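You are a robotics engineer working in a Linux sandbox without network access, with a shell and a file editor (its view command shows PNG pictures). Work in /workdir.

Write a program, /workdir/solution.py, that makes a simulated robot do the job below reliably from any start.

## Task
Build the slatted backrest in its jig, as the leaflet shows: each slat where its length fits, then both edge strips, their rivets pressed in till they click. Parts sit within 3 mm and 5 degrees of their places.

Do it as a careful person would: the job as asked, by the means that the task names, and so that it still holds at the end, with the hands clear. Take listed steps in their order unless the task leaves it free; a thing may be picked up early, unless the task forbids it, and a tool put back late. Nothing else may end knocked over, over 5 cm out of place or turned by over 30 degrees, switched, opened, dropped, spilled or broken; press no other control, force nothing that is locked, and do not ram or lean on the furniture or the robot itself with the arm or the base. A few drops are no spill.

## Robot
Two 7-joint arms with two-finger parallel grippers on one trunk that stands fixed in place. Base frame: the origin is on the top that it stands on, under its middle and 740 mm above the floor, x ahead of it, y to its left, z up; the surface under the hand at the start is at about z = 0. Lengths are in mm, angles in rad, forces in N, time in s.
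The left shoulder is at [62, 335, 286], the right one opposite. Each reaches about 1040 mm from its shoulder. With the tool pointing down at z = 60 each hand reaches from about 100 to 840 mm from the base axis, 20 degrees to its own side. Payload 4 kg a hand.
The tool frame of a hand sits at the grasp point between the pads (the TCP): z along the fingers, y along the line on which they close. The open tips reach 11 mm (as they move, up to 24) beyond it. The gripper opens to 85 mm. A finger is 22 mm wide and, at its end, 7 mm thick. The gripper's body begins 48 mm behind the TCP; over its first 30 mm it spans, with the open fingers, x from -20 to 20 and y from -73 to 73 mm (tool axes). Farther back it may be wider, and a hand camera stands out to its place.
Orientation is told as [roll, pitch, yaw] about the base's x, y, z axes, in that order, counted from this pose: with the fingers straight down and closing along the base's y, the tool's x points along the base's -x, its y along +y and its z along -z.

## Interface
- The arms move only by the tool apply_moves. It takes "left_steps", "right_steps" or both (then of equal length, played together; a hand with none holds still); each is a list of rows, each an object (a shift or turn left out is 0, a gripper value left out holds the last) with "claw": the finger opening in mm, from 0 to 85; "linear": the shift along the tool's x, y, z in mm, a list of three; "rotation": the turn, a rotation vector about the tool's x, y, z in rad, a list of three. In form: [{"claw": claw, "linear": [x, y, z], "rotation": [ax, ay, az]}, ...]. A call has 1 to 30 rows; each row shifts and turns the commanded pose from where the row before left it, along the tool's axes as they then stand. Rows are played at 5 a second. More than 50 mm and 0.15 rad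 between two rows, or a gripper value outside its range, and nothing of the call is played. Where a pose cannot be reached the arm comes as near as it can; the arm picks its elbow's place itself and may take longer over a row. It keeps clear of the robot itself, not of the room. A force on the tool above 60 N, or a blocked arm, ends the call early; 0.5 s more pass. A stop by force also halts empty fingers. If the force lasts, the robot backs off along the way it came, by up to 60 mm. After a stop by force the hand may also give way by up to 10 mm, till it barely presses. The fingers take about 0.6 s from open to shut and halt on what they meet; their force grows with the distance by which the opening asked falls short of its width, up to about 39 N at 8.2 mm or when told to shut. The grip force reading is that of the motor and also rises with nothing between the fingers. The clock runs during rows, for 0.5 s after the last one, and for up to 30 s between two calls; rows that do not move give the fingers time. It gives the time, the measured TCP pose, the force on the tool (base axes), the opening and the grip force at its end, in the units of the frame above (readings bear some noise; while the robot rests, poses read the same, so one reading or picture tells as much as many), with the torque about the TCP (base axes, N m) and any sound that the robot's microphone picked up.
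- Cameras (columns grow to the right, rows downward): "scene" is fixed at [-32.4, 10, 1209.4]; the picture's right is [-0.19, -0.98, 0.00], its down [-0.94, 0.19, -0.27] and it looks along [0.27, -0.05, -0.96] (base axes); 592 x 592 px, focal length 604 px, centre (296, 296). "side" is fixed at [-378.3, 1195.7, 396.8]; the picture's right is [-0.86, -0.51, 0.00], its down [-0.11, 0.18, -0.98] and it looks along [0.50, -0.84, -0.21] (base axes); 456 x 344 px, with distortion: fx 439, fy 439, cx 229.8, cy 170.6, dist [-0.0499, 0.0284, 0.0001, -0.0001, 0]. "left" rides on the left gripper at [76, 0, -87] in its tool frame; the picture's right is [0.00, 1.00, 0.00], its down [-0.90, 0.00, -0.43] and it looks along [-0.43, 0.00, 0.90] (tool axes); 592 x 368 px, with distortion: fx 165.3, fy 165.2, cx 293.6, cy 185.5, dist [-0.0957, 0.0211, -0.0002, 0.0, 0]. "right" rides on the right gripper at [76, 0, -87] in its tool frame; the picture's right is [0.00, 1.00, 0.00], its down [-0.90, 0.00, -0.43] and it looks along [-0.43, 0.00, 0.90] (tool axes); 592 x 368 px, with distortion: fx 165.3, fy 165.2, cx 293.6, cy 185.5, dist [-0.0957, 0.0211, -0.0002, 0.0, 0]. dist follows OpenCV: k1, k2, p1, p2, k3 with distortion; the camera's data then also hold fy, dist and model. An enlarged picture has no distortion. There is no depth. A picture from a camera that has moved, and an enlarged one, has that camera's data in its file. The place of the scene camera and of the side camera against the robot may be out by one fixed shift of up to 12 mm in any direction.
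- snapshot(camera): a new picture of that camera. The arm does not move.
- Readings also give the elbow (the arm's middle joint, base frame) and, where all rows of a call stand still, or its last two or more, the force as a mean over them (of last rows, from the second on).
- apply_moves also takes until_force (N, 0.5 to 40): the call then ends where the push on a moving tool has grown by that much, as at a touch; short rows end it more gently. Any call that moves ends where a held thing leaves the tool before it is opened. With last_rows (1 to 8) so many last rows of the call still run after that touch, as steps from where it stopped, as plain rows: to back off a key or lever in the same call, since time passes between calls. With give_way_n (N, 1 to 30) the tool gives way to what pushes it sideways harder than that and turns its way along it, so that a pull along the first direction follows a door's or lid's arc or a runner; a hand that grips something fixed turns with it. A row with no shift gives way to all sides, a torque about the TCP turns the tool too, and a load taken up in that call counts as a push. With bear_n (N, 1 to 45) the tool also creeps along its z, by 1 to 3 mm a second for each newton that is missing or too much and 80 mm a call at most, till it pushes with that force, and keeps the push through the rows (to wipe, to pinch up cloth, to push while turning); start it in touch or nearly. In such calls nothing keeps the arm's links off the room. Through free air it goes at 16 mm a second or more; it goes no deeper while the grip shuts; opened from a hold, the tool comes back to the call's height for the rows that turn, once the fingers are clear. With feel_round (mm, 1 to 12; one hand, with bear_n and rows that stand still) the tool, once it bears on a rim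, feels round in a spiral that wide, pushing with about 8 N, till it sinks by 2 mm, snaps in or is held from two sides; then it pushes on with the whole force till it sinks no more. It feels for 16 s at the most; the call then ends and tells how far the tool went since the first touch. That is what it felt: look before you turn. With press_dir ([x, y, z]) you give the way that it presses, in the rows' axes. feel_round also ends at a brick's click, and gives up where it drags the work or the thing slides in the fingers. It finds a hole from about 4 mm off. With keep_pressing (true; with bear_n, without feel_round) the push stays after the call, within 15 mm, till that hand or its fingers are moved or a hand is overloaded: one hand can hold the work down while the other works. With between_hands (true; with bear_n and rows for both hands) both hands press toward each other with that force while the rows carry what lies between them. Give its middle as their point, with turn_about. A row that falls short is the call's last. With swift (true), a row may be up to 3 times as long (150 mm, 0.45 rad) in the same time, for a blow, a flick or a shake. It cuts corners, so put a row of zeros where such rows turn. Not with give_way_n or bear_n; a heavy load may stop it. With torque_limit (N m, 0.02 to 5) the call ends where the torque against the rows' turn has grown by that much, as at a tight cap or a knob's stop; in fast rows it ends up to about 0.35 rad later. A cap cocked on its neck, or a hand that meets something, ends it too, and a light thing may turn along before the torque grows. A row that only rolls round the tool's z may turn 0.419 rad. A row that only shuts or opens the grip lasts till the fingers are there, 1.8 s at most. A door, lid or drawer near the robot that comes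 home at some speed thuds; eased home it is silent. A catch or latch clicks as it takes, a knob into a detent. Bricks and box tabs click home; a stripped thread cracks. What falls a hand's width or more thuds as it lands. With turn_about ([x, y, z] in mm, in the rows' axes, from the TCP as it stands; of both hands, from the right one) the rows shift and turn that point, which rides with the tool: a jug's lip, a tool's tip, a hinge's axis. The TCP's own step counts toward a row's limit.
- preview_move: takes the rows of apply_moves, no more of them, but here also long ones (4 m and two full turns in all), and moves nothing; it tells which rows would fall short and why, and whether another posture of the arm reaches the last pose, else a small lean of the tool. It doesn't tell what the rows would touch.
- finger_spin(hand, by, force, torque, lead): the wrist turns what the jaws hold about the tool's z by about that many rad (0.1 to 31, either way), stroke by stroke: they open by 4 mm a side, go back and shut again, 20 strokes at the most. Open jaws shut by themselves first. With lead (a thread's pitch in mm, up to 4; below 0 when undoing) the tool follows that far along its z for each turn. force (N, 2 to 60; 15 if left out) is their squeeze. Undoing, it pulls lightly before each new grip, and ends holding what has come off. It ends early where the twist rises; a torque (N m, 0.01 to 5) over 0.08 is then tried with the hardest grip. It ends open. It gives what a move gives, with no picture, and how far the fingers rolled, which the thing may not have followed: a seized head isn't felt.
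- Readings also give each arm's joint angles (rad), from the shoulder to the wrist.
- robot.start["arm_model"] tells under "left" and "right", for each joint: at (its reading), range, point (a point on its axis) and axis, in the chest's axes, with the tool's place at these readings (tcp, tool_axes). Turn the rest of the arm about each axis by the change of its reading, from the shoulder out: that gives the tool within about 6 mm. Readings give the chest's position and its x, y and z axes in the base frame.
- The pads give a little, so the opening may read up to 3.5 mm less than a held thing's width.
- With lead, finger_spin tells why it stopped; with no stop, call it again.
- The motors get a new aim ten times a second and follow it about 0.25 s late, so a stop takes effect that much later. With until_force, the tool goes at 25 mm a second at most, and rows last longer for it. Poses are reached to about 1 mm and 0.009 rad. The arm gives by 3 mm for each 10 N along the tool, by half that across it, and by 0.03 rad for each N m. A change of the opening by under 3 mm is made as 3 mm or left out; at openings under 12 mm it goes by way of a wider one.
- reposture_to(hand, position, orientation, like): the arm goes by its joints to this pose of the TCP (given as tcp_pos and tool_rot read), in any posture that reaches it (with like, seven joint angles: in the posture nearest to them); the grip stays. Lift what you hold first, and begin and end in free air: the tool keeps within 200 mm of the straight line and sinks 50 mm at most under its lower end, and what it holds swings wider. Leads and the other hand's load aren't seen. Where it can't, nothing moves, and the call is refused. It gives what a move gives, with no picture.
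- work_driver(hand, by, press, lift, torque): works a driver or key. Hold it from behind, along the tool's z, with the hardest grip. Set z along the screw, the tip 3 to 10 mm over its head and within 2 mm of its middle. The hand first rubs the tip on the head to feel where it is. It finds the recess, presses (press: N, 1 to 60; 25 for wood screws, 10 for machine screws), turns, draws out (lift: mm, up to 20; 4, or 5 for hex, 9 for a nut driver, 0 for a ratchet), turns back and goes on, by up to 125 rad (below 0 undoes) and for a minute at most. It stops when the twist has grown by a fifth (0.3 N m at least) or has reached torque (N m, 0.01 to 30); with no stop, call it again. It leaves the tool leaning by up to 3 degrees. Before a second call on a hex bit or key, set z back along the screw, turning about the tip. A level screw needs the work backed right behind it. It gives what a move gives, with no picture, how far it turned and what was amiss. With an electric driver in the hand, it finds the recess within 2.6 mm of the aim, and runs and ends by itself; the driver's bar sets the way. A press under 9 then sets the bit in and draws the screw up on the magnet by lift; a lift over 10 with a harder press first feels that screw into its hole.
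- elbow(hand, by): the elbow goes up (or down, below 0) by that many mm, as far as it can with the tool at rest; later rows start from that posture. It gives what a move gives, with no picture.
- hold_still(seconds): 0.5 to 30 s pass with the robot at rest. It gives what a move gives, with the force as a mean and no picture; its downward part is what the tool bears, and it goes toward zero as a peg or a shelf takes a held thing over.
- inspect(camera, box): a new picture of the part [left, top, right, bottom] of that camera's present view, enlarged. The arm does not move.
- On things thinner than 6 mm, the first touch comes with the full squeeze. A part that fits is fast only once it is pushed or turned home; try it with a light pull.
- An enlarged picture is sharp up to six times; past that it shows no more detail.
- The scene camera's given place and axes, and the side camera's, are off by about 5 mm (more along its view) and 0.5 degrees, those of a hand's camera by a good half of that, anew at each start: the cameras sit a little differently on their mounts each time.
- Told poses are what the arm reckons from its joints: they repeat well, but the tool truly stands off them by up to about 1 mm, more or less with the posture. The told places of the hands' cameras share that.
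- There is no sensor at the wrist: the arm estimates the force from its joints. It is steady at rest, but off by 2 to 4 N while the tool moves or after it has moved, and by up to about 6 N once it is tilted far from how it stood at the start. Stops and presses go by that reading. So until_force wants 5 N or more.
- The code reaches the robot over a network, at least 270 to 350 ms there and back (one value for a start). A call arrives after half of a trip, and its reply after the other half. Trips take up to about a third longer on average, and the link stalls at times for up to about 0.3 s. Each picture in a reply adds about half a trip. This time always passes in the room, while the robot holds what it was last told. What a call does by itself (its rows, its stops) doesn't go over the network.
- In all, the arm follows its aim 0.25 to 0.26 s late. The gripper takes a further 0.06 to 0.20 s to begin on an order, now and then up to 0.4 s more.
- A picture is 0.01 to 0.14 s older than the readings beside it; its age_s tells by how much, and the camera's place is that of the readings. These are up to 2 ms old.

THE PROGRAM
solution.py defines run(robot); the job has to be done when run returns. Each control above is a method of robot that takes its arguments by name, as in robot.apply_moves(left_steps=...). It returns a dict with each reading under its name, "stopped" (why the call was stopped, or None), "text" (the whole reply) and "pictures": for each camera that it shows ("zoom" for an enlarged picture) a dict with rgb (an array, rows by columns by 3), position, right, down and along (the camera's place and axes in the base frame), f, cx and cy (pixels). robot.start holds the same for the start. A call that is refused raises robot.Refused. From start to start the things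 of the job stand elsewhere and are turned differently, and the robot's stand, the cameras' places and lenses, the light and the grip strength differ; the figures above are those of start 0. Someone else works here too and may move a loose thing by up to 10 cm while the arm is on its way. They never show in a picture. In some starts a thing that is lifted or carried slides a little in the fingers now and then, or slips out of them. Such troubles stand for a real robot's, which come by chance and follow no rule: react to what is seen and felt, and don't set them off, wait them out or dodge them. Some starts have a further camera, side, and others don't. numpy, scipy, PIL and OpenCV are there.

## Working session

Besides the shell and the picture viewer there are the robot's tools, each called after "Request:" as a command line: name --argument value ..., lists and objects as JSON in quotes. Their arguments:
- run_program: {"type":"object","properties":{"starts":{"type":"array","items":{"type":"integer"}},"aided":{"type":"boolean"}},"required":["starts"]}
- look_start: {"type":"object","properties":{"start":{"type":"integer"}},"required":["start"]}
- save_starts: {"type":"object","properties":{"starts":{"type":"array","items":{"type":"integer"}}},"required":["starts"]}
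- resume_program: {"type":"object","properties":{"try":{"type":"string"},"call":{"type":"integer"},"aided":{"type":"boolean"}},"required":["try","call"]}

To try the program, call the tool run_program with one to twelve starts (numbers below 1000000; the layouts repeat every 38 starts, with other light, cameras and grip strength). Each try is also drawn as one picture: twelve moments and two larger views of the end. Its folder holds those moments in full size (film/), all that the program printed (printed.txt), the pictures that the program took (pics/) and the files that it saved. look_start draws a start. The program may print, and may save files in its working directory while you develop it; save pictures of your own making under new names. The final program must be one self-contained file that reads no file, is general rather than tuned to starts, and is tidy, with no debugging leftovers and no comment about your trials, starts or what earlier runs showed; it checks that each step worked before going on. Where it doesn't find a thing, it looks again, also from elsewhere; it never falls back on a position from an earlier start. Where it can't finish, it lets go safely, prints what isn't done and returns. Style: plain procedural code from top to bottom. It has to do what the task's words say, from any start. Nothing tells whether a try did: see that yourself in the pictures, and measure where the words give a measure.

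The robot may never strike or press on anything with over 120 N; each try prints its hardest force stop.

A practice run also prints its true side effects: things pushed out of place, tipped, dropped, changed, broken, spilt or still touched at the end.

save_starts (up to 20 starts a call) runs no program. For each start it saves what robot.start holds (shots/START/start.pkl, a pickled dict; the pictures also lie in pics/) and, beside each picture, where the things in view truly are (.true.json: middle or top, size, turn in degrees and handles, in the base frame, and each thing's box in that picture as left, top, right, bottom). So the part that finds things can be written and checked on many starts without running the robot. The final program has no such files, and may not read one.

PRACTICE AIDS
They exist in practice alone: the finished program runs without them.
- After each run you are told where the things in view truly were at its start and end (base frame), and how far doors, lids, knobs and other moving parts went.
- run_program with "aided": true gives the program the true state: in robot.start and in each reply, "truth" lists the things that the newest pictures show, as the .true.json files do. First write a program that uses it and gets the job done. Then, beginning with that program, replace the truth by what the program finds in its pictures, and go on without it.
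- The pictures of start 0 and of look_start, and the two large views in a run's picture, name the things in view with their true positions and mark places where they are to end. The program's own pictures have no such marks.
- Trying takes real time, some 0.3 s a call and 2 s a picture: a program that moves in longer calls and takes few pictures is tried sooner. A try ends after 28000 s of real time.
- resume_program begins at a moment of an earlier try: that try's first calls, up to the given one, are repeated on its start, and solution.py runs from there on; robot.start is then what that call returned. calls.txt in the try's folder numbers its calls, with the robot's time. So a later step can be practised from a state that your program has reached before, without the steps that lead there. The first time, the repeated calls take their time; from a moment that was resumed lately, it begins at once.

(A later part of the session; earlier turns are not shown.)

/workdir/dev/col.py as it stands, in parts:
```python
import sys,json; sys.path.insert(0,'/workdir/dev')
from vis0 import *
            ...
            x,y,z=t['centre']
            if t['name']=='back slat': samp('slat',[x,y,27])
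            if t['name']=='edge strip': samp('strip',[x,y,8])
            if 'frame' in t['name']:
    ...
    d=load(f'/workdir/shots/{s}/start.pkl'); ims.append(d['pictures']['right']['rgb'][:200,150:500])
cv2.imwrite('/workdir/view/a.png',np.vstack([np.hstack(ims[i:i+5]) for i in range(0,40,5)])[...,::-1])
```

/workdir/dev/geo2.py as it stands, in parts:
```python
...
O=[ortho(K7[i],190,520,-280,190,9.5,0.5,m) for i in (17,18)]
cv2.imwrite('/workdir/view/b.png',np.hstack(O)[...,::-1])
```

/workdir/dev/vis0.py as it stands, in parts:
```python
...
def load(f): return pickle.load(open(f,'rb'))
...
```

```bash
cd /workdir; cat > dev/truth.py <<'E'
import pickle,json,glob,numpy as np
def things(s):
    T={}
    for f in sorted(glob.glob(f'/workdir/shots/{s}/pics/*.true.json')):
        for t in json.load(open(f))['things']:
            if 'centre' in t: T[(t['name'],tuple(np.round(t['centre'])))]=t
    return list(T.values())
if __name__=='__main__':
    for s in range(38):
        T=things(s)
        print(s,[(int(t['centre'][0]),int(t['centre'][1]),int(t['yaw'])) for t in T if t['name'] in('leaflet','backrest frame')],[(int(t['centre'][0]),int(t['centre'][1]),int(t['yaw']),t['tilt']) for t in T if t['name']=='push rivet'])
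    import matplotlib
E
python3 dev/truth.py; cat > dev/layout.py <<'E'
import sys; sys.path.insert(0,'/workdir/dev')
from truth import *
import cv2
ims=[]
for s in range(38):
    im=np.full((300,470,3),255,np.uint8); k=0.3
    def px(x,y): return (int(200-k*y*1.0-(-0 if s!=27 else 100)),int(250-k*x))
    for t in things(s):
        x,y,_=t['centre']; a=np.radians(t['yaw']); L,W,_=t['size']
        P=[px(x+u*L/2*np.cos(a)-v*W/2*np.sin(a),y+u*L/2*np.sin(a)+v*W/2*np.cos(a)) for u,v in((1,1),(1,-1),(-1,-1),(-1,1))]
        c={'back slat':(120,120,120),'edge strip':(150,150,0),'push rivet':(0,0,255),'backrest frame':(0,0,0)}.get(t['name'],(0,160,255))
        cv2.polylines(im,[np.array(P)],True,c,2 if 'rivet' in t['name'] else 1)
    for y in(330,-330): cv2.circle(im,px(60,y),14,(255,0,0),1); cv2.circle(im,px(60,y),72,(255,200,200),1)
    cv2.putText(im,str(s),(5,20),0,0.7,(0,0,0),2); ims.append(im)
ims+=[ims[0]*0]*2
cv2.imwrite('/workdir/view/a.png',np.vstack([np.hstack(ims[i:i+4]) for i in range(0,20,4)]))
cv2.imwrite('/workdir/view/b.png',np.vstack([np.hstack(ims[i:i+4]) for i in range(20,40,4)]))
E
python3 dev/layout.py
```

```text
0 [(668, 67, -90), (361, -15, -90)] [(161, -254, 143, 93), (261, -265, 45, 78), (313, -213, -47, 72), (217, -235, 130, 73)]
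1 [(655, -111, -90), (361, -115, -90)] [(412, -364, -93, 93), (149, -136, -129, 93), (146, -230, 151, 93), (185, -313, -148, 93)]
2 [(361, -15, -90), (648, -20, -96)] [(169, -21, -151, 93), (127, -82, -115, 93), (156, -203, -114, 93), (313, -214, -91, 73)]
3 [(361, -15, -90), (662, 16, -91)] [(234, -537, 143, 93), (124, -170, -136, 93), (154, -224, -163, 93), (461, -214, -53, 93)]
4 [(635, -4, -92), (361, -15, -90)] [(140, -11, -165, 93), (275, -214, -84, 73), (162, -110, -150, 93), (482, -260, -117, 93)]
5 [(629, -54, -90), (361, -15, -90)] [(240, -522, -122, 93), (502, -289, -122, 93), (481, -491, 28, 93), (493, -243, -67, 93)]
6 [(626, 20, -89), (361, -15, -90)] [(82, -136, -125, 93), (192, -106, 160, 93), (186, -346, -11, 93), (249, -563, -135, 93)]
7 [(361, -15, -90), (645, -42, -95)] [(132, -152, 137, 93), (87, -154, 114, 93), (160, -79, -131, 93), (143, -221, -14, 93)]
8 [(665, -79, -90), (361, -15, -90)] [(437, -492, 31, 93), (156, -125, -163, 93), (253, -216, -97, 93), (357, -559, -25, 93)]
9 [(664, -81, -91), (361, -15, -90)] [(318, -527, -107, 93), (351, -268, -107, 93), (282, -204, -92, 111), (516, -248, -100, 93)]
10 [(641, 70, -88), (361, -15, -90)] [(198, -242, -137, 93), (414, -510, -67, 93), (118, -63, -172, 93), (196, -8, -41, 93)]
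11 [(657, -103, -86), (361, -15, -90)] [(161, -433, -82, 93), (165, -122, 140, 93), (182, -315, 169, 93), (485, -243, -90, 93)]
12 [(658, -206, -93), (361, -115, -90)] [(367, -305, -87, 109), (446, -309, -92, 93), (396, -590, 18, 93), (478, -346, -125, 93)]
13 [(664, -75, -88), (361, -115, -90)] [(194, -235, 179, 180), (315, -653, 146, 93), (305, -580, -15, 93), (449, -392, -91, 93)]
14 [(361, -15, -90), (642, -50, -85)] [(401, -204, -126, 111), (203, -159, -165, 107), (397, -489, 43, 93), (128, -72, -142, 93)]
15 [(642, -137, -91), (361, -115, -90)] [(513, -345, -19, 93), (181, -405, -153, 93), (490, -500, -54, 93), (437, -494, 29, 93)]
16 [(361, -15, -90), (641, 22, -85)] [(147, -170, -154, 93), (93, -98, -18, 93), (254, -204, -100, 110), (171, -397, -133, 93)]
17 [(361, -15, -90), (634, -21, -90)] [(511, -268, -94, 93), (162, -69, -178, 93), (206, -155, 168, 109), (207, -14, -172, 113)]
18 [(361, -15, -90), (654, 66, -85)] [(182, 6, 156, 93), (155, -82, 98, 93), (187, -147, 174, 93), (217, -228, 107, 73)]
19 [(361, -15, -90), (628, -127, -95)] [(487, -230, -11, 93), (441, -231, 15, 93), (343, -505, -175, 93), (187, -236, -158, 93)]
20 [(634, 110, -88), (361, -15, -90)] [(166, -83, 179, 93), (495, -268, 17, 93), (144, -265, -142, 93), (169, -209, -71, 93)]
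21 [(603, -138, -91), (311, -65, -90)] [(108, -197, -53, 93), (29, -176, -86, 93), (381, -268, -38, 93), (141, -267, -98, 93)]
22 [(658, -34, -90), (361, -15, -90)] [(156, 34, -103, 93), (86, -73, 132, 93), (335, -215, -110, 93), (445, -206, -104, 105)]
23 [(641, 13, -85), (361, -15, -90)] [(316, -217, -87, 93), (210, -519, -24, 93), (181, -250, -53, 93), (160, -178, -105, 93)]
24 [(651, -16, -94), (361, -15, -90)] [(443, -230, -45, 73), (166, -77, -120, 93), (484, -486, -148, 93), (154, -177, -104, 93)]
25 [(361, -15, -90), (662, -36, -88)] [(159, -336, 20, 93), (344, -473, -72, 93), (146, -112, 150, 93), (108, -266, -156, 93)]
26 [(361, -15, -90), (656, -67, -88)] [(434, -245, -150, 93), (143, -187, -179, 93), (183, -16, 134, 93), (341, -221, -124, 93)]
27 [] [(136, -609, -141, 93), (266, -765, -61, 93), (8, -565, 87, 93)]
28 [(661, -108, -91), (361, -15, -90)] [(186, -222, 100, 93), (228, -240, 116, 73), (324, -268, -43, 93), (515, -221, 31, 93)]
29 [(361, -15, -90), (659, -56, -90)] [(192, 108, -160, 93), (179, 37, 168, 93), (134, -209, 155, 93), (463, -531, -88, 93)]
30 [(361, -65, -90), (666, -47, -89)] [(498, -305, -132, 93), (167, -100, -137, 93), (379, -262, 101, 73), (441, -271, -77, 93)]
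31 [(361, -15, -90), (642, -17, -86)] [(110, -158, 128, 93), (205, -114, 173, 109), (296, -213, -54, 93), (321, -385, 15, 93)]
32 [(665, -52, -88), (361, -15, -90)] [(153, 90, 153, 93), (295, -377, -44, 93), (155, -5, 121, 93), (112, -122, -170, 93)]
33 [(639, -216, -98), (361, -115, -90)] [(206, -203, -160, 110), (418, -677, 28, 93), (204, -252, 169, 108), (379, -310, 47, 93)]
34 [(658, 62, -90), (361, -15, -90)] [(186, -239, -158, 93), (467, -250, -5, 93), (355, -218, -111, 93)]
35 [(630, 30, -90), (361, -15, -90)] [(498, -215, -99, 180), (457, -529, -1, 93), (163, -129, 172, 93), (85, -219, -163, 93)]
36 [(361, -15, -90), (632, -17, -93)] [(404, -214, -134, 93), (346, -211, 27, 93), (203, -366, 170, 93), (163, -197, -149, 93)]
37 [(646, 4, -91), (361, -15, -90)] [(134, -242, -102, 93), (531, -490, -70, 93), (233, -258, -128, 93), (574, -261, -101, 93)]Traceback (most recent call last):
  File "/workdir/dev/truth.py", line 12, in <module>
    import matplotlib
ModuleNotFoundError: No module named 'matplotlib'
Traceback (most recent call last):
  File "/workdir/dev/layout.py", line 9, in <module>
    x,y,_=t['centre']; a=np.radians(t['yaw']); L,W,_=t['size']
                                    ~^^^^^^^
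KeyError: 'yaw'
```

View /workdir/view/a.png

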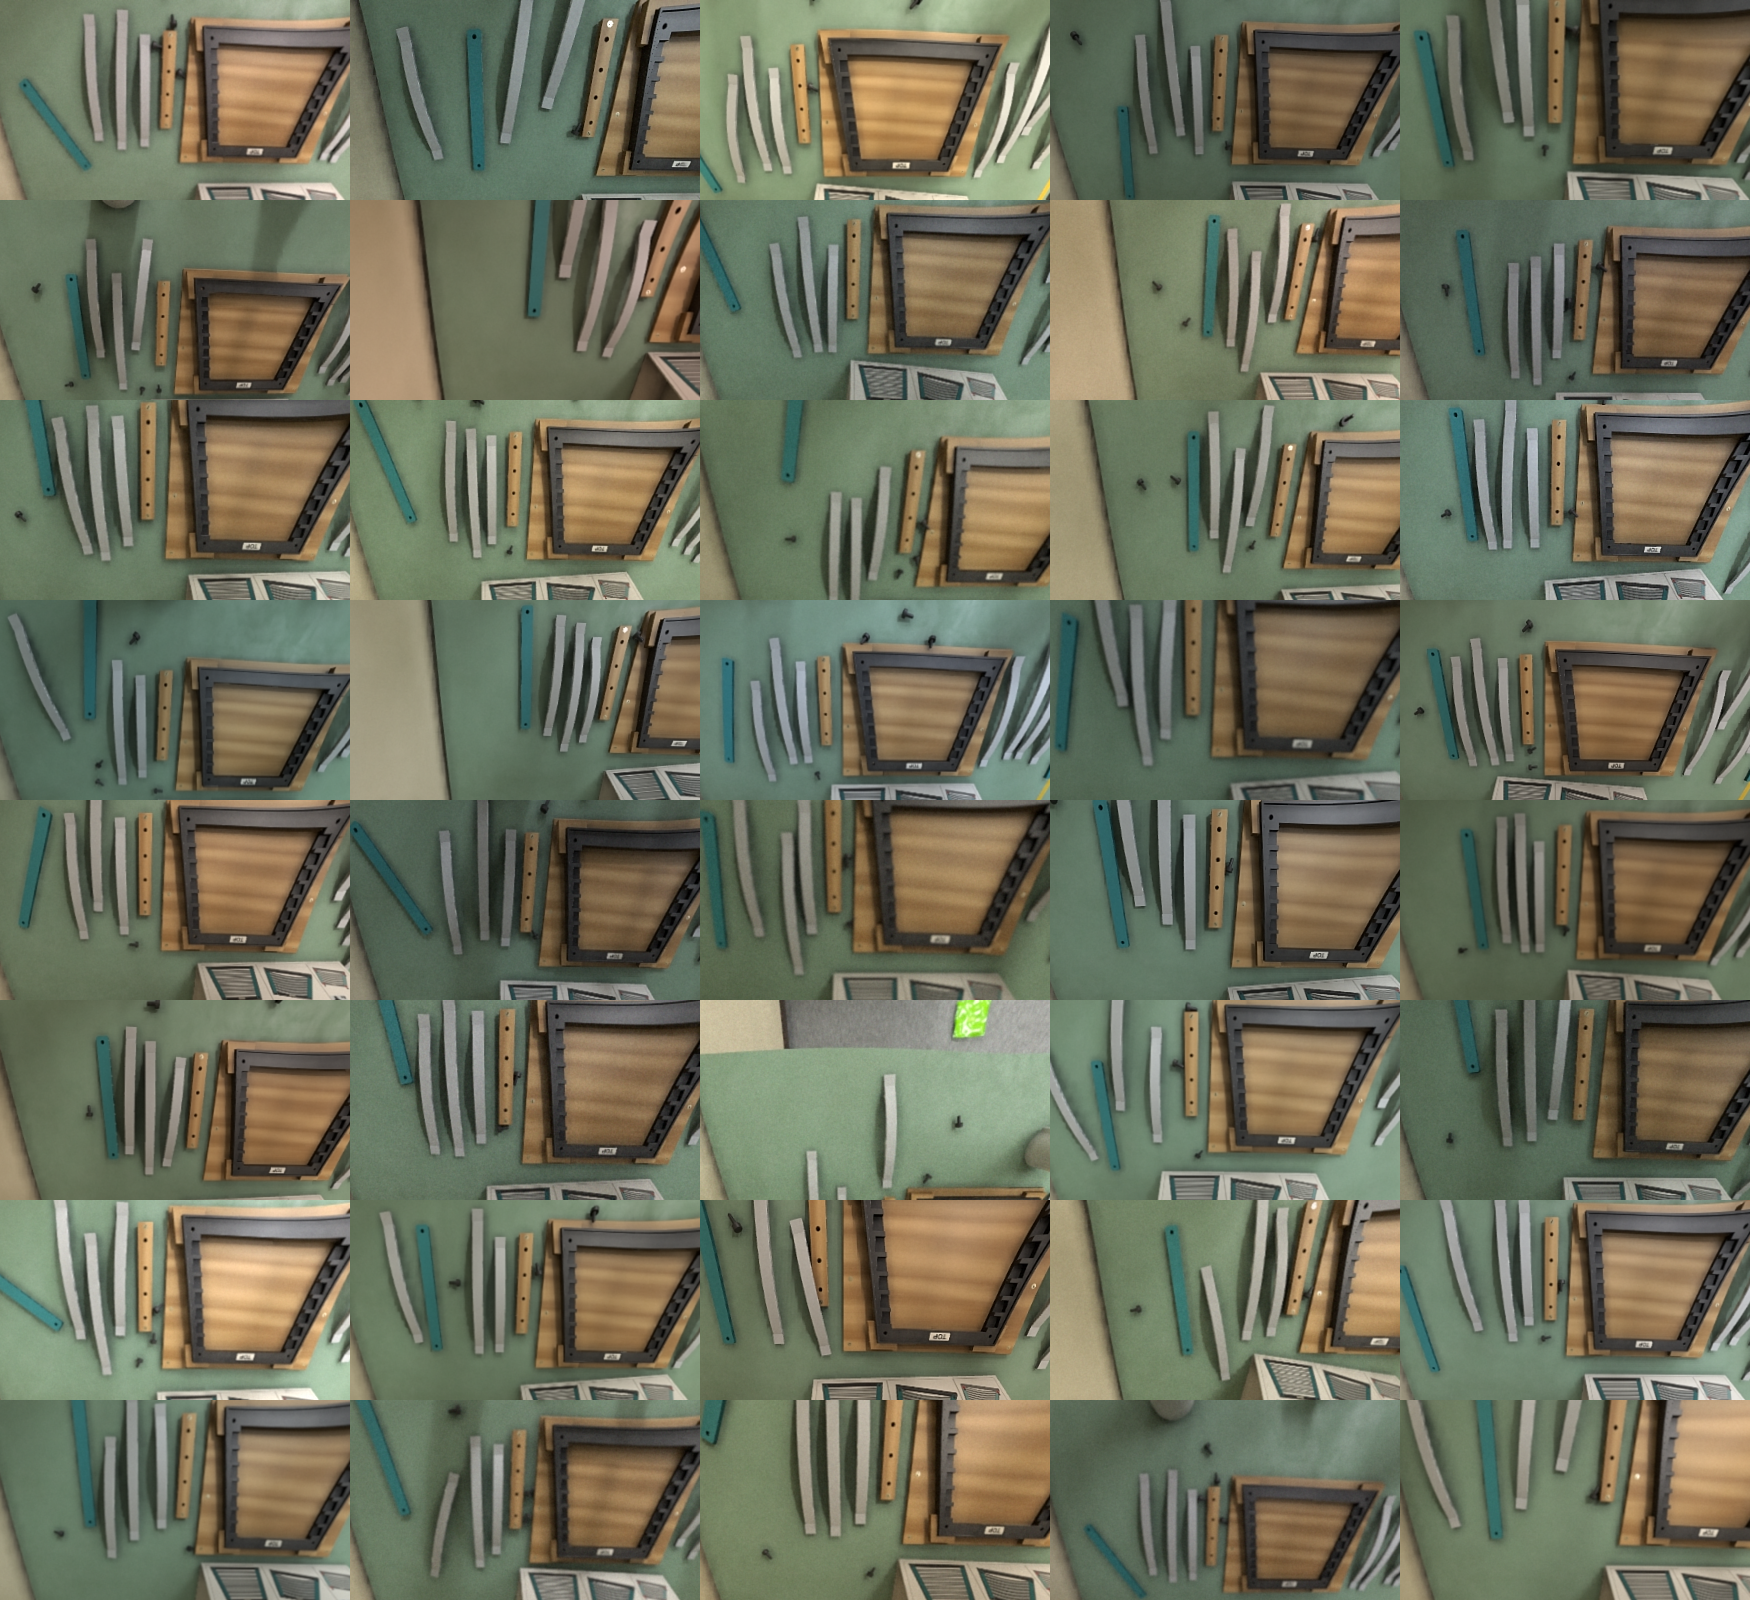

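View /workdir/view/b.png

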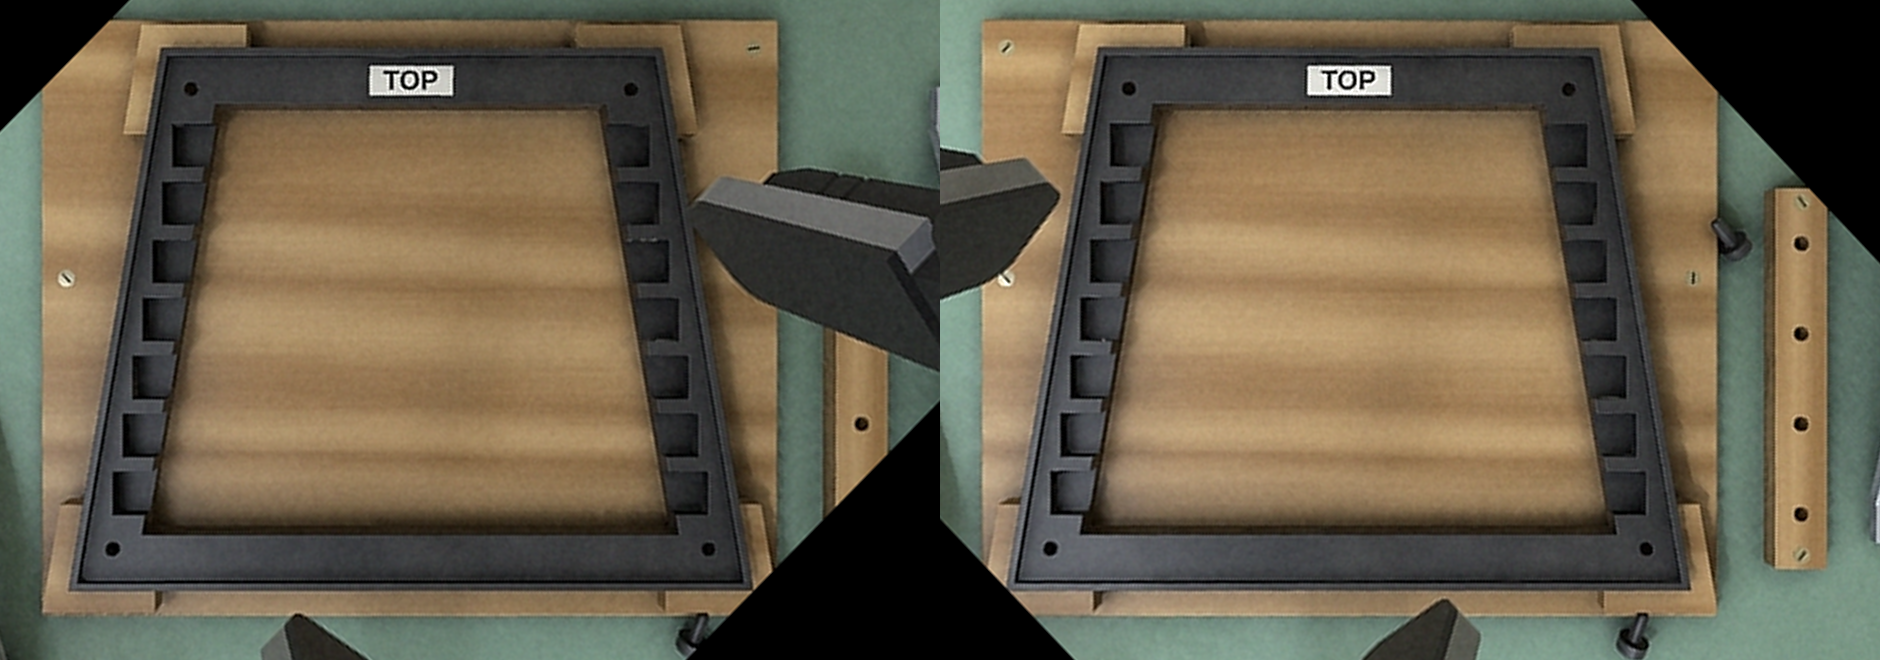

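```bash
cd /workdir; sed -i '/import matplotlib/d' dev/truth.py; sed -i "s/t\['yaw'\]/t.get('yaw',0)/" dev/layout.py; python3 dev/layout.py
```

```text
Traceback (most recent call last):
  File "/workdir/dev/layout.py", line 9, in <module>
    x,y,_=t['centre']; a=np.radians(t.get('yaw',0)); L,W,_=t['size']
                                                           ~^^^^^^^^
KeyError: 'size'
```

View /workdir/view/a.png

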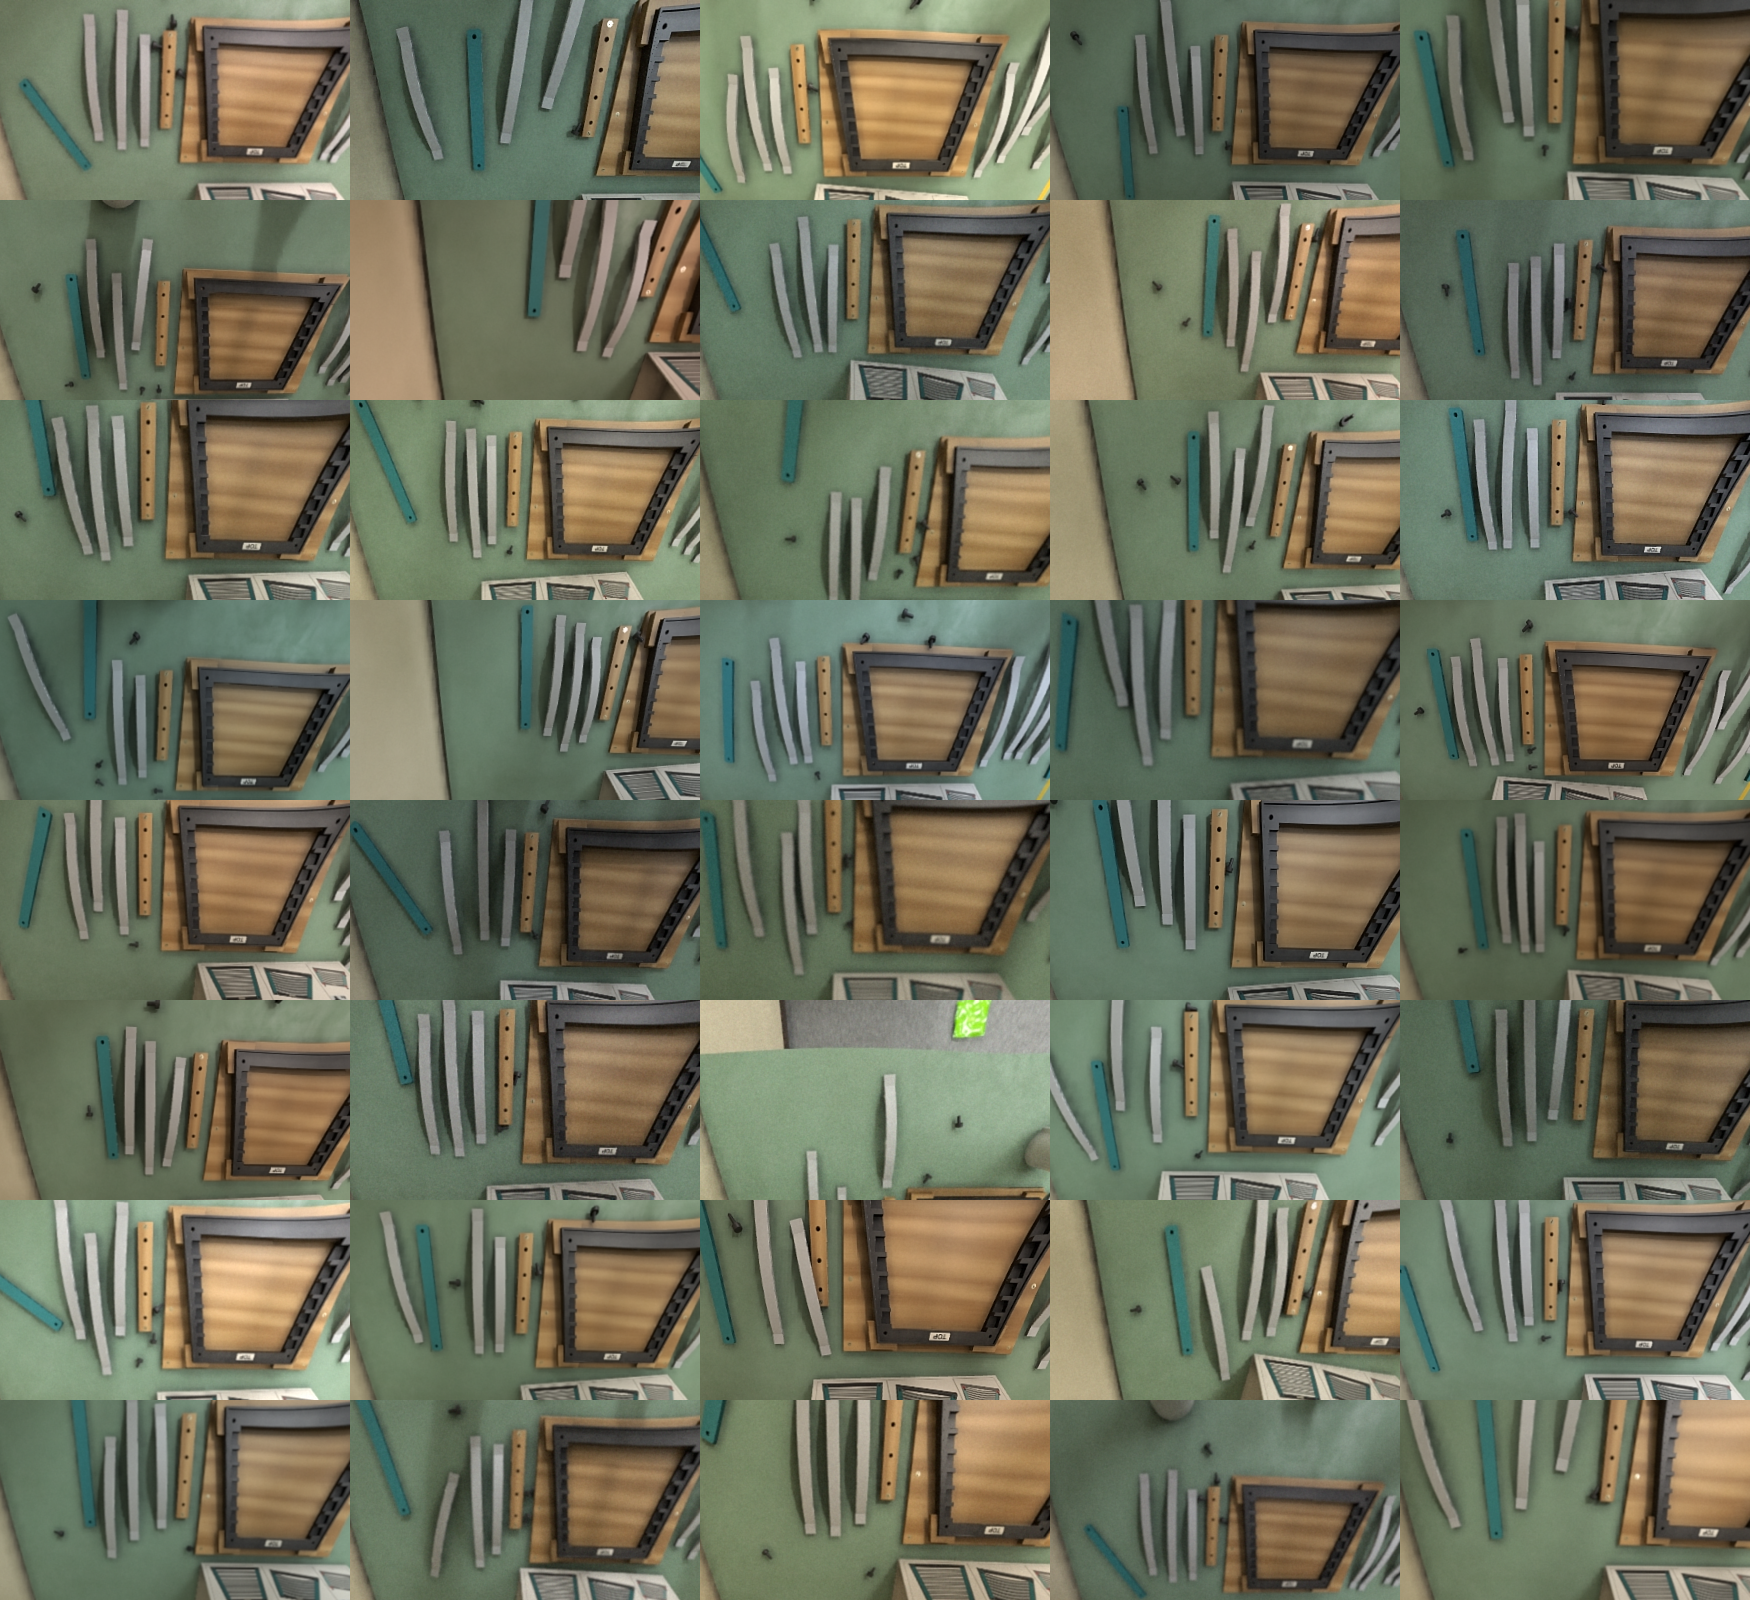

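View /workdir/view/b.png

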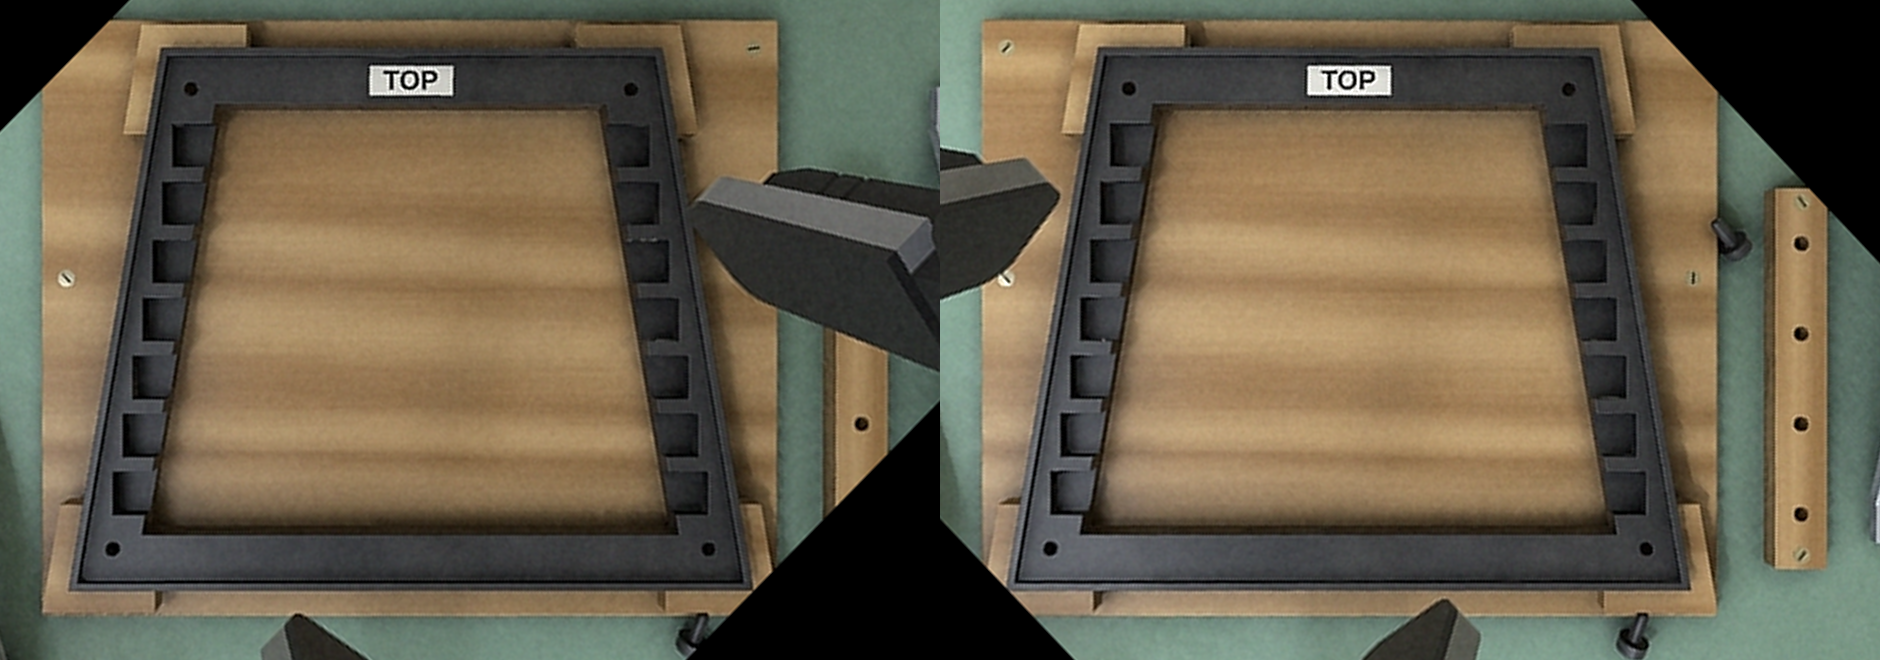

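```bash
cd /workdir; sed -i "s/t\['size'\]/t.get('size',[10,10,10])/" dev/layout.py; python3 dev/layout.py && echo ok; python3 - <<'E'
import sys; sys.path.insert(0,'/workdir/dev')
from truth import *
import collections
print(collections.Counter(t['name'] for s in range(38) for t in things(s)))
for t in things(27): print(t)
E
```

```text
ok
Counter({'back slat': 266, 'push rivet': 150, 'edge strip': 76, 'leaflet': 37, 'backrest frame': 37, 'arm pad': 4, 'cross screwdriver': 2, 'electric cross screwdriver': 1, 'way bar (green end pushed in: it drives in; red: o': 1})
{'name': 'back slat', 'centre': [306.0, -240.0, 14.0], 'size': [258.0, 20.0, 28.0], 'yaw': 0.0, 'tilt': 0, 'foot_top_z': [0.0, 28.0], 'box': [160, 204, 269, 224]}
{'name': 'back slat', 'centre': [291.0, -199.0, 14.0], 'size': [287.0, 20.0, 28.0], 'yaw': -178.0, 'tilt': 0, 'foot_top_z': [0.0, 28.0], 'box': [161, 212, 285, 236]}
{'name': 'back slat', 'centre': [316.0, -147.0, 14.0], 'size': [239.0, 20.0, 28.0], 'yaw': -2.0, 'tilt': 0, 'foot_top_z': [0.0, 28.0], 'box': [160, 228, 272, 249]}
{'name': 'back slat', 'centre': [291.0, 8.0, 14.0], 'size': [268.0, 20.0, 28.0], 'yaw': 3.0, 'tilt': 0, 'foot_top_z': [0.0, 28.0], 'box': [169, 274, 315, 312]}
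{'name': 'back slat', 'centre': [44.0, -708.0, 14.0], 'size': [229.0, 20.0, 28.0], 'yaw': -176.0, 'tilt': 0, 'foot_top_z': [0.0, 28.0], 'box': [236, 125, 288, 138]}
{'name': 'back slat', 'centre': [295.0, -803.0, 14.0], 'size': [277.0, 20.0, 28.0], 'yaw': 1.0, 'tilt': 0, 'foot_top_z': [0.0, 28.0], 'box': [158, 120, 233, 132]}
{'name': 'back slat', 'centre': [197.0, -868.0, 14.0], 'size': [248.0, 20.0, 28.0], 'yaw': 0.0, 'tilt': 0, 'foot_top_z': [0.0, 28.0], 'box': [188, 113, 250, 122]}
{'name': 'edge strip', 'centre': [186.0, -69.0, 4.0], 'size': [24.0, 246.0, 8.0], 'yaw': -81.0, 'tilt': 0, 'foot_top_z': [0.0, 8.0], 'box': [227, 239, 340, 277]}
{'name': 'edge strip', 'centre': [391.0, -943.0, 4.0], 'size': [24.0, 246.0, 8.0], 'yaw': -106.0, 'tilt': 0, 'foot_top_z': [0.0, 8.0], 'box': [138, 114, 199, 119]}
{'name': 'push rivet', 'centre': [136.0, -609.0, 8.0], 'size': [15.0, 15.0, 24.0], 'yaw': -141.0, 'tilt': 93, 'foot_top_z': [-2.0, 17.0], 'box': [246, 142, 253, 147]}
{'name': 'push rivet', 'centre': [266.0, -765.0, 8.0], 'size': [15.0, 15.0, 24.0], 'yaw': -61.0, 'tilt': 93, 'foot_top_z': [-2.0, 17.0]}
{'name': 'push rivet', 'centre': [8.0, -565.0, 8.0], 'size': [15.0, 15.0, 24.0], 'yaw': 87.0, 'tilt': 93, 'foot_top_z': [-2.0, 17.0]}
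{'name': 'cross screwdriver', 'centre': [450.0, 177.0, 101.0], 'size': [32.0, 28.0, 190.0], 'yaw': -90.0, 'tilt': 1, 'foot_top_z': [6.0, 196.0], 'box': [126, 298, 157, 345]}
{'name': 'electric cross screwdriver', 'centre': [450.0, 262.0, 159.0], 'size': [42.0, 42.0, 134.0], 'yaw': -90.0, 'tilt': 0, 'foot_top_z': [92.0, 226.0], 'box': [110, 339, 156, 347]}
{'name': 'way bar (green end pushed in: it drives in; red: o', 'centre': [445.0, 262.0, 108.0], 'moves': 'slides', 'axis': [-1.0, 0.0, -0.01], 'now': 5.0, 'shut_open': [-5.0, 5.0]}
{'name': 'arm pad', 'centre': [276.0, 70.0, 14.0], 'size': [56.0, 200.0, 28.0], 'yaw': -90.0, 'tilt': 0, 'foot_top_z': [0.0, 28.0], 'box': [199, 292, 321, 344]}
```

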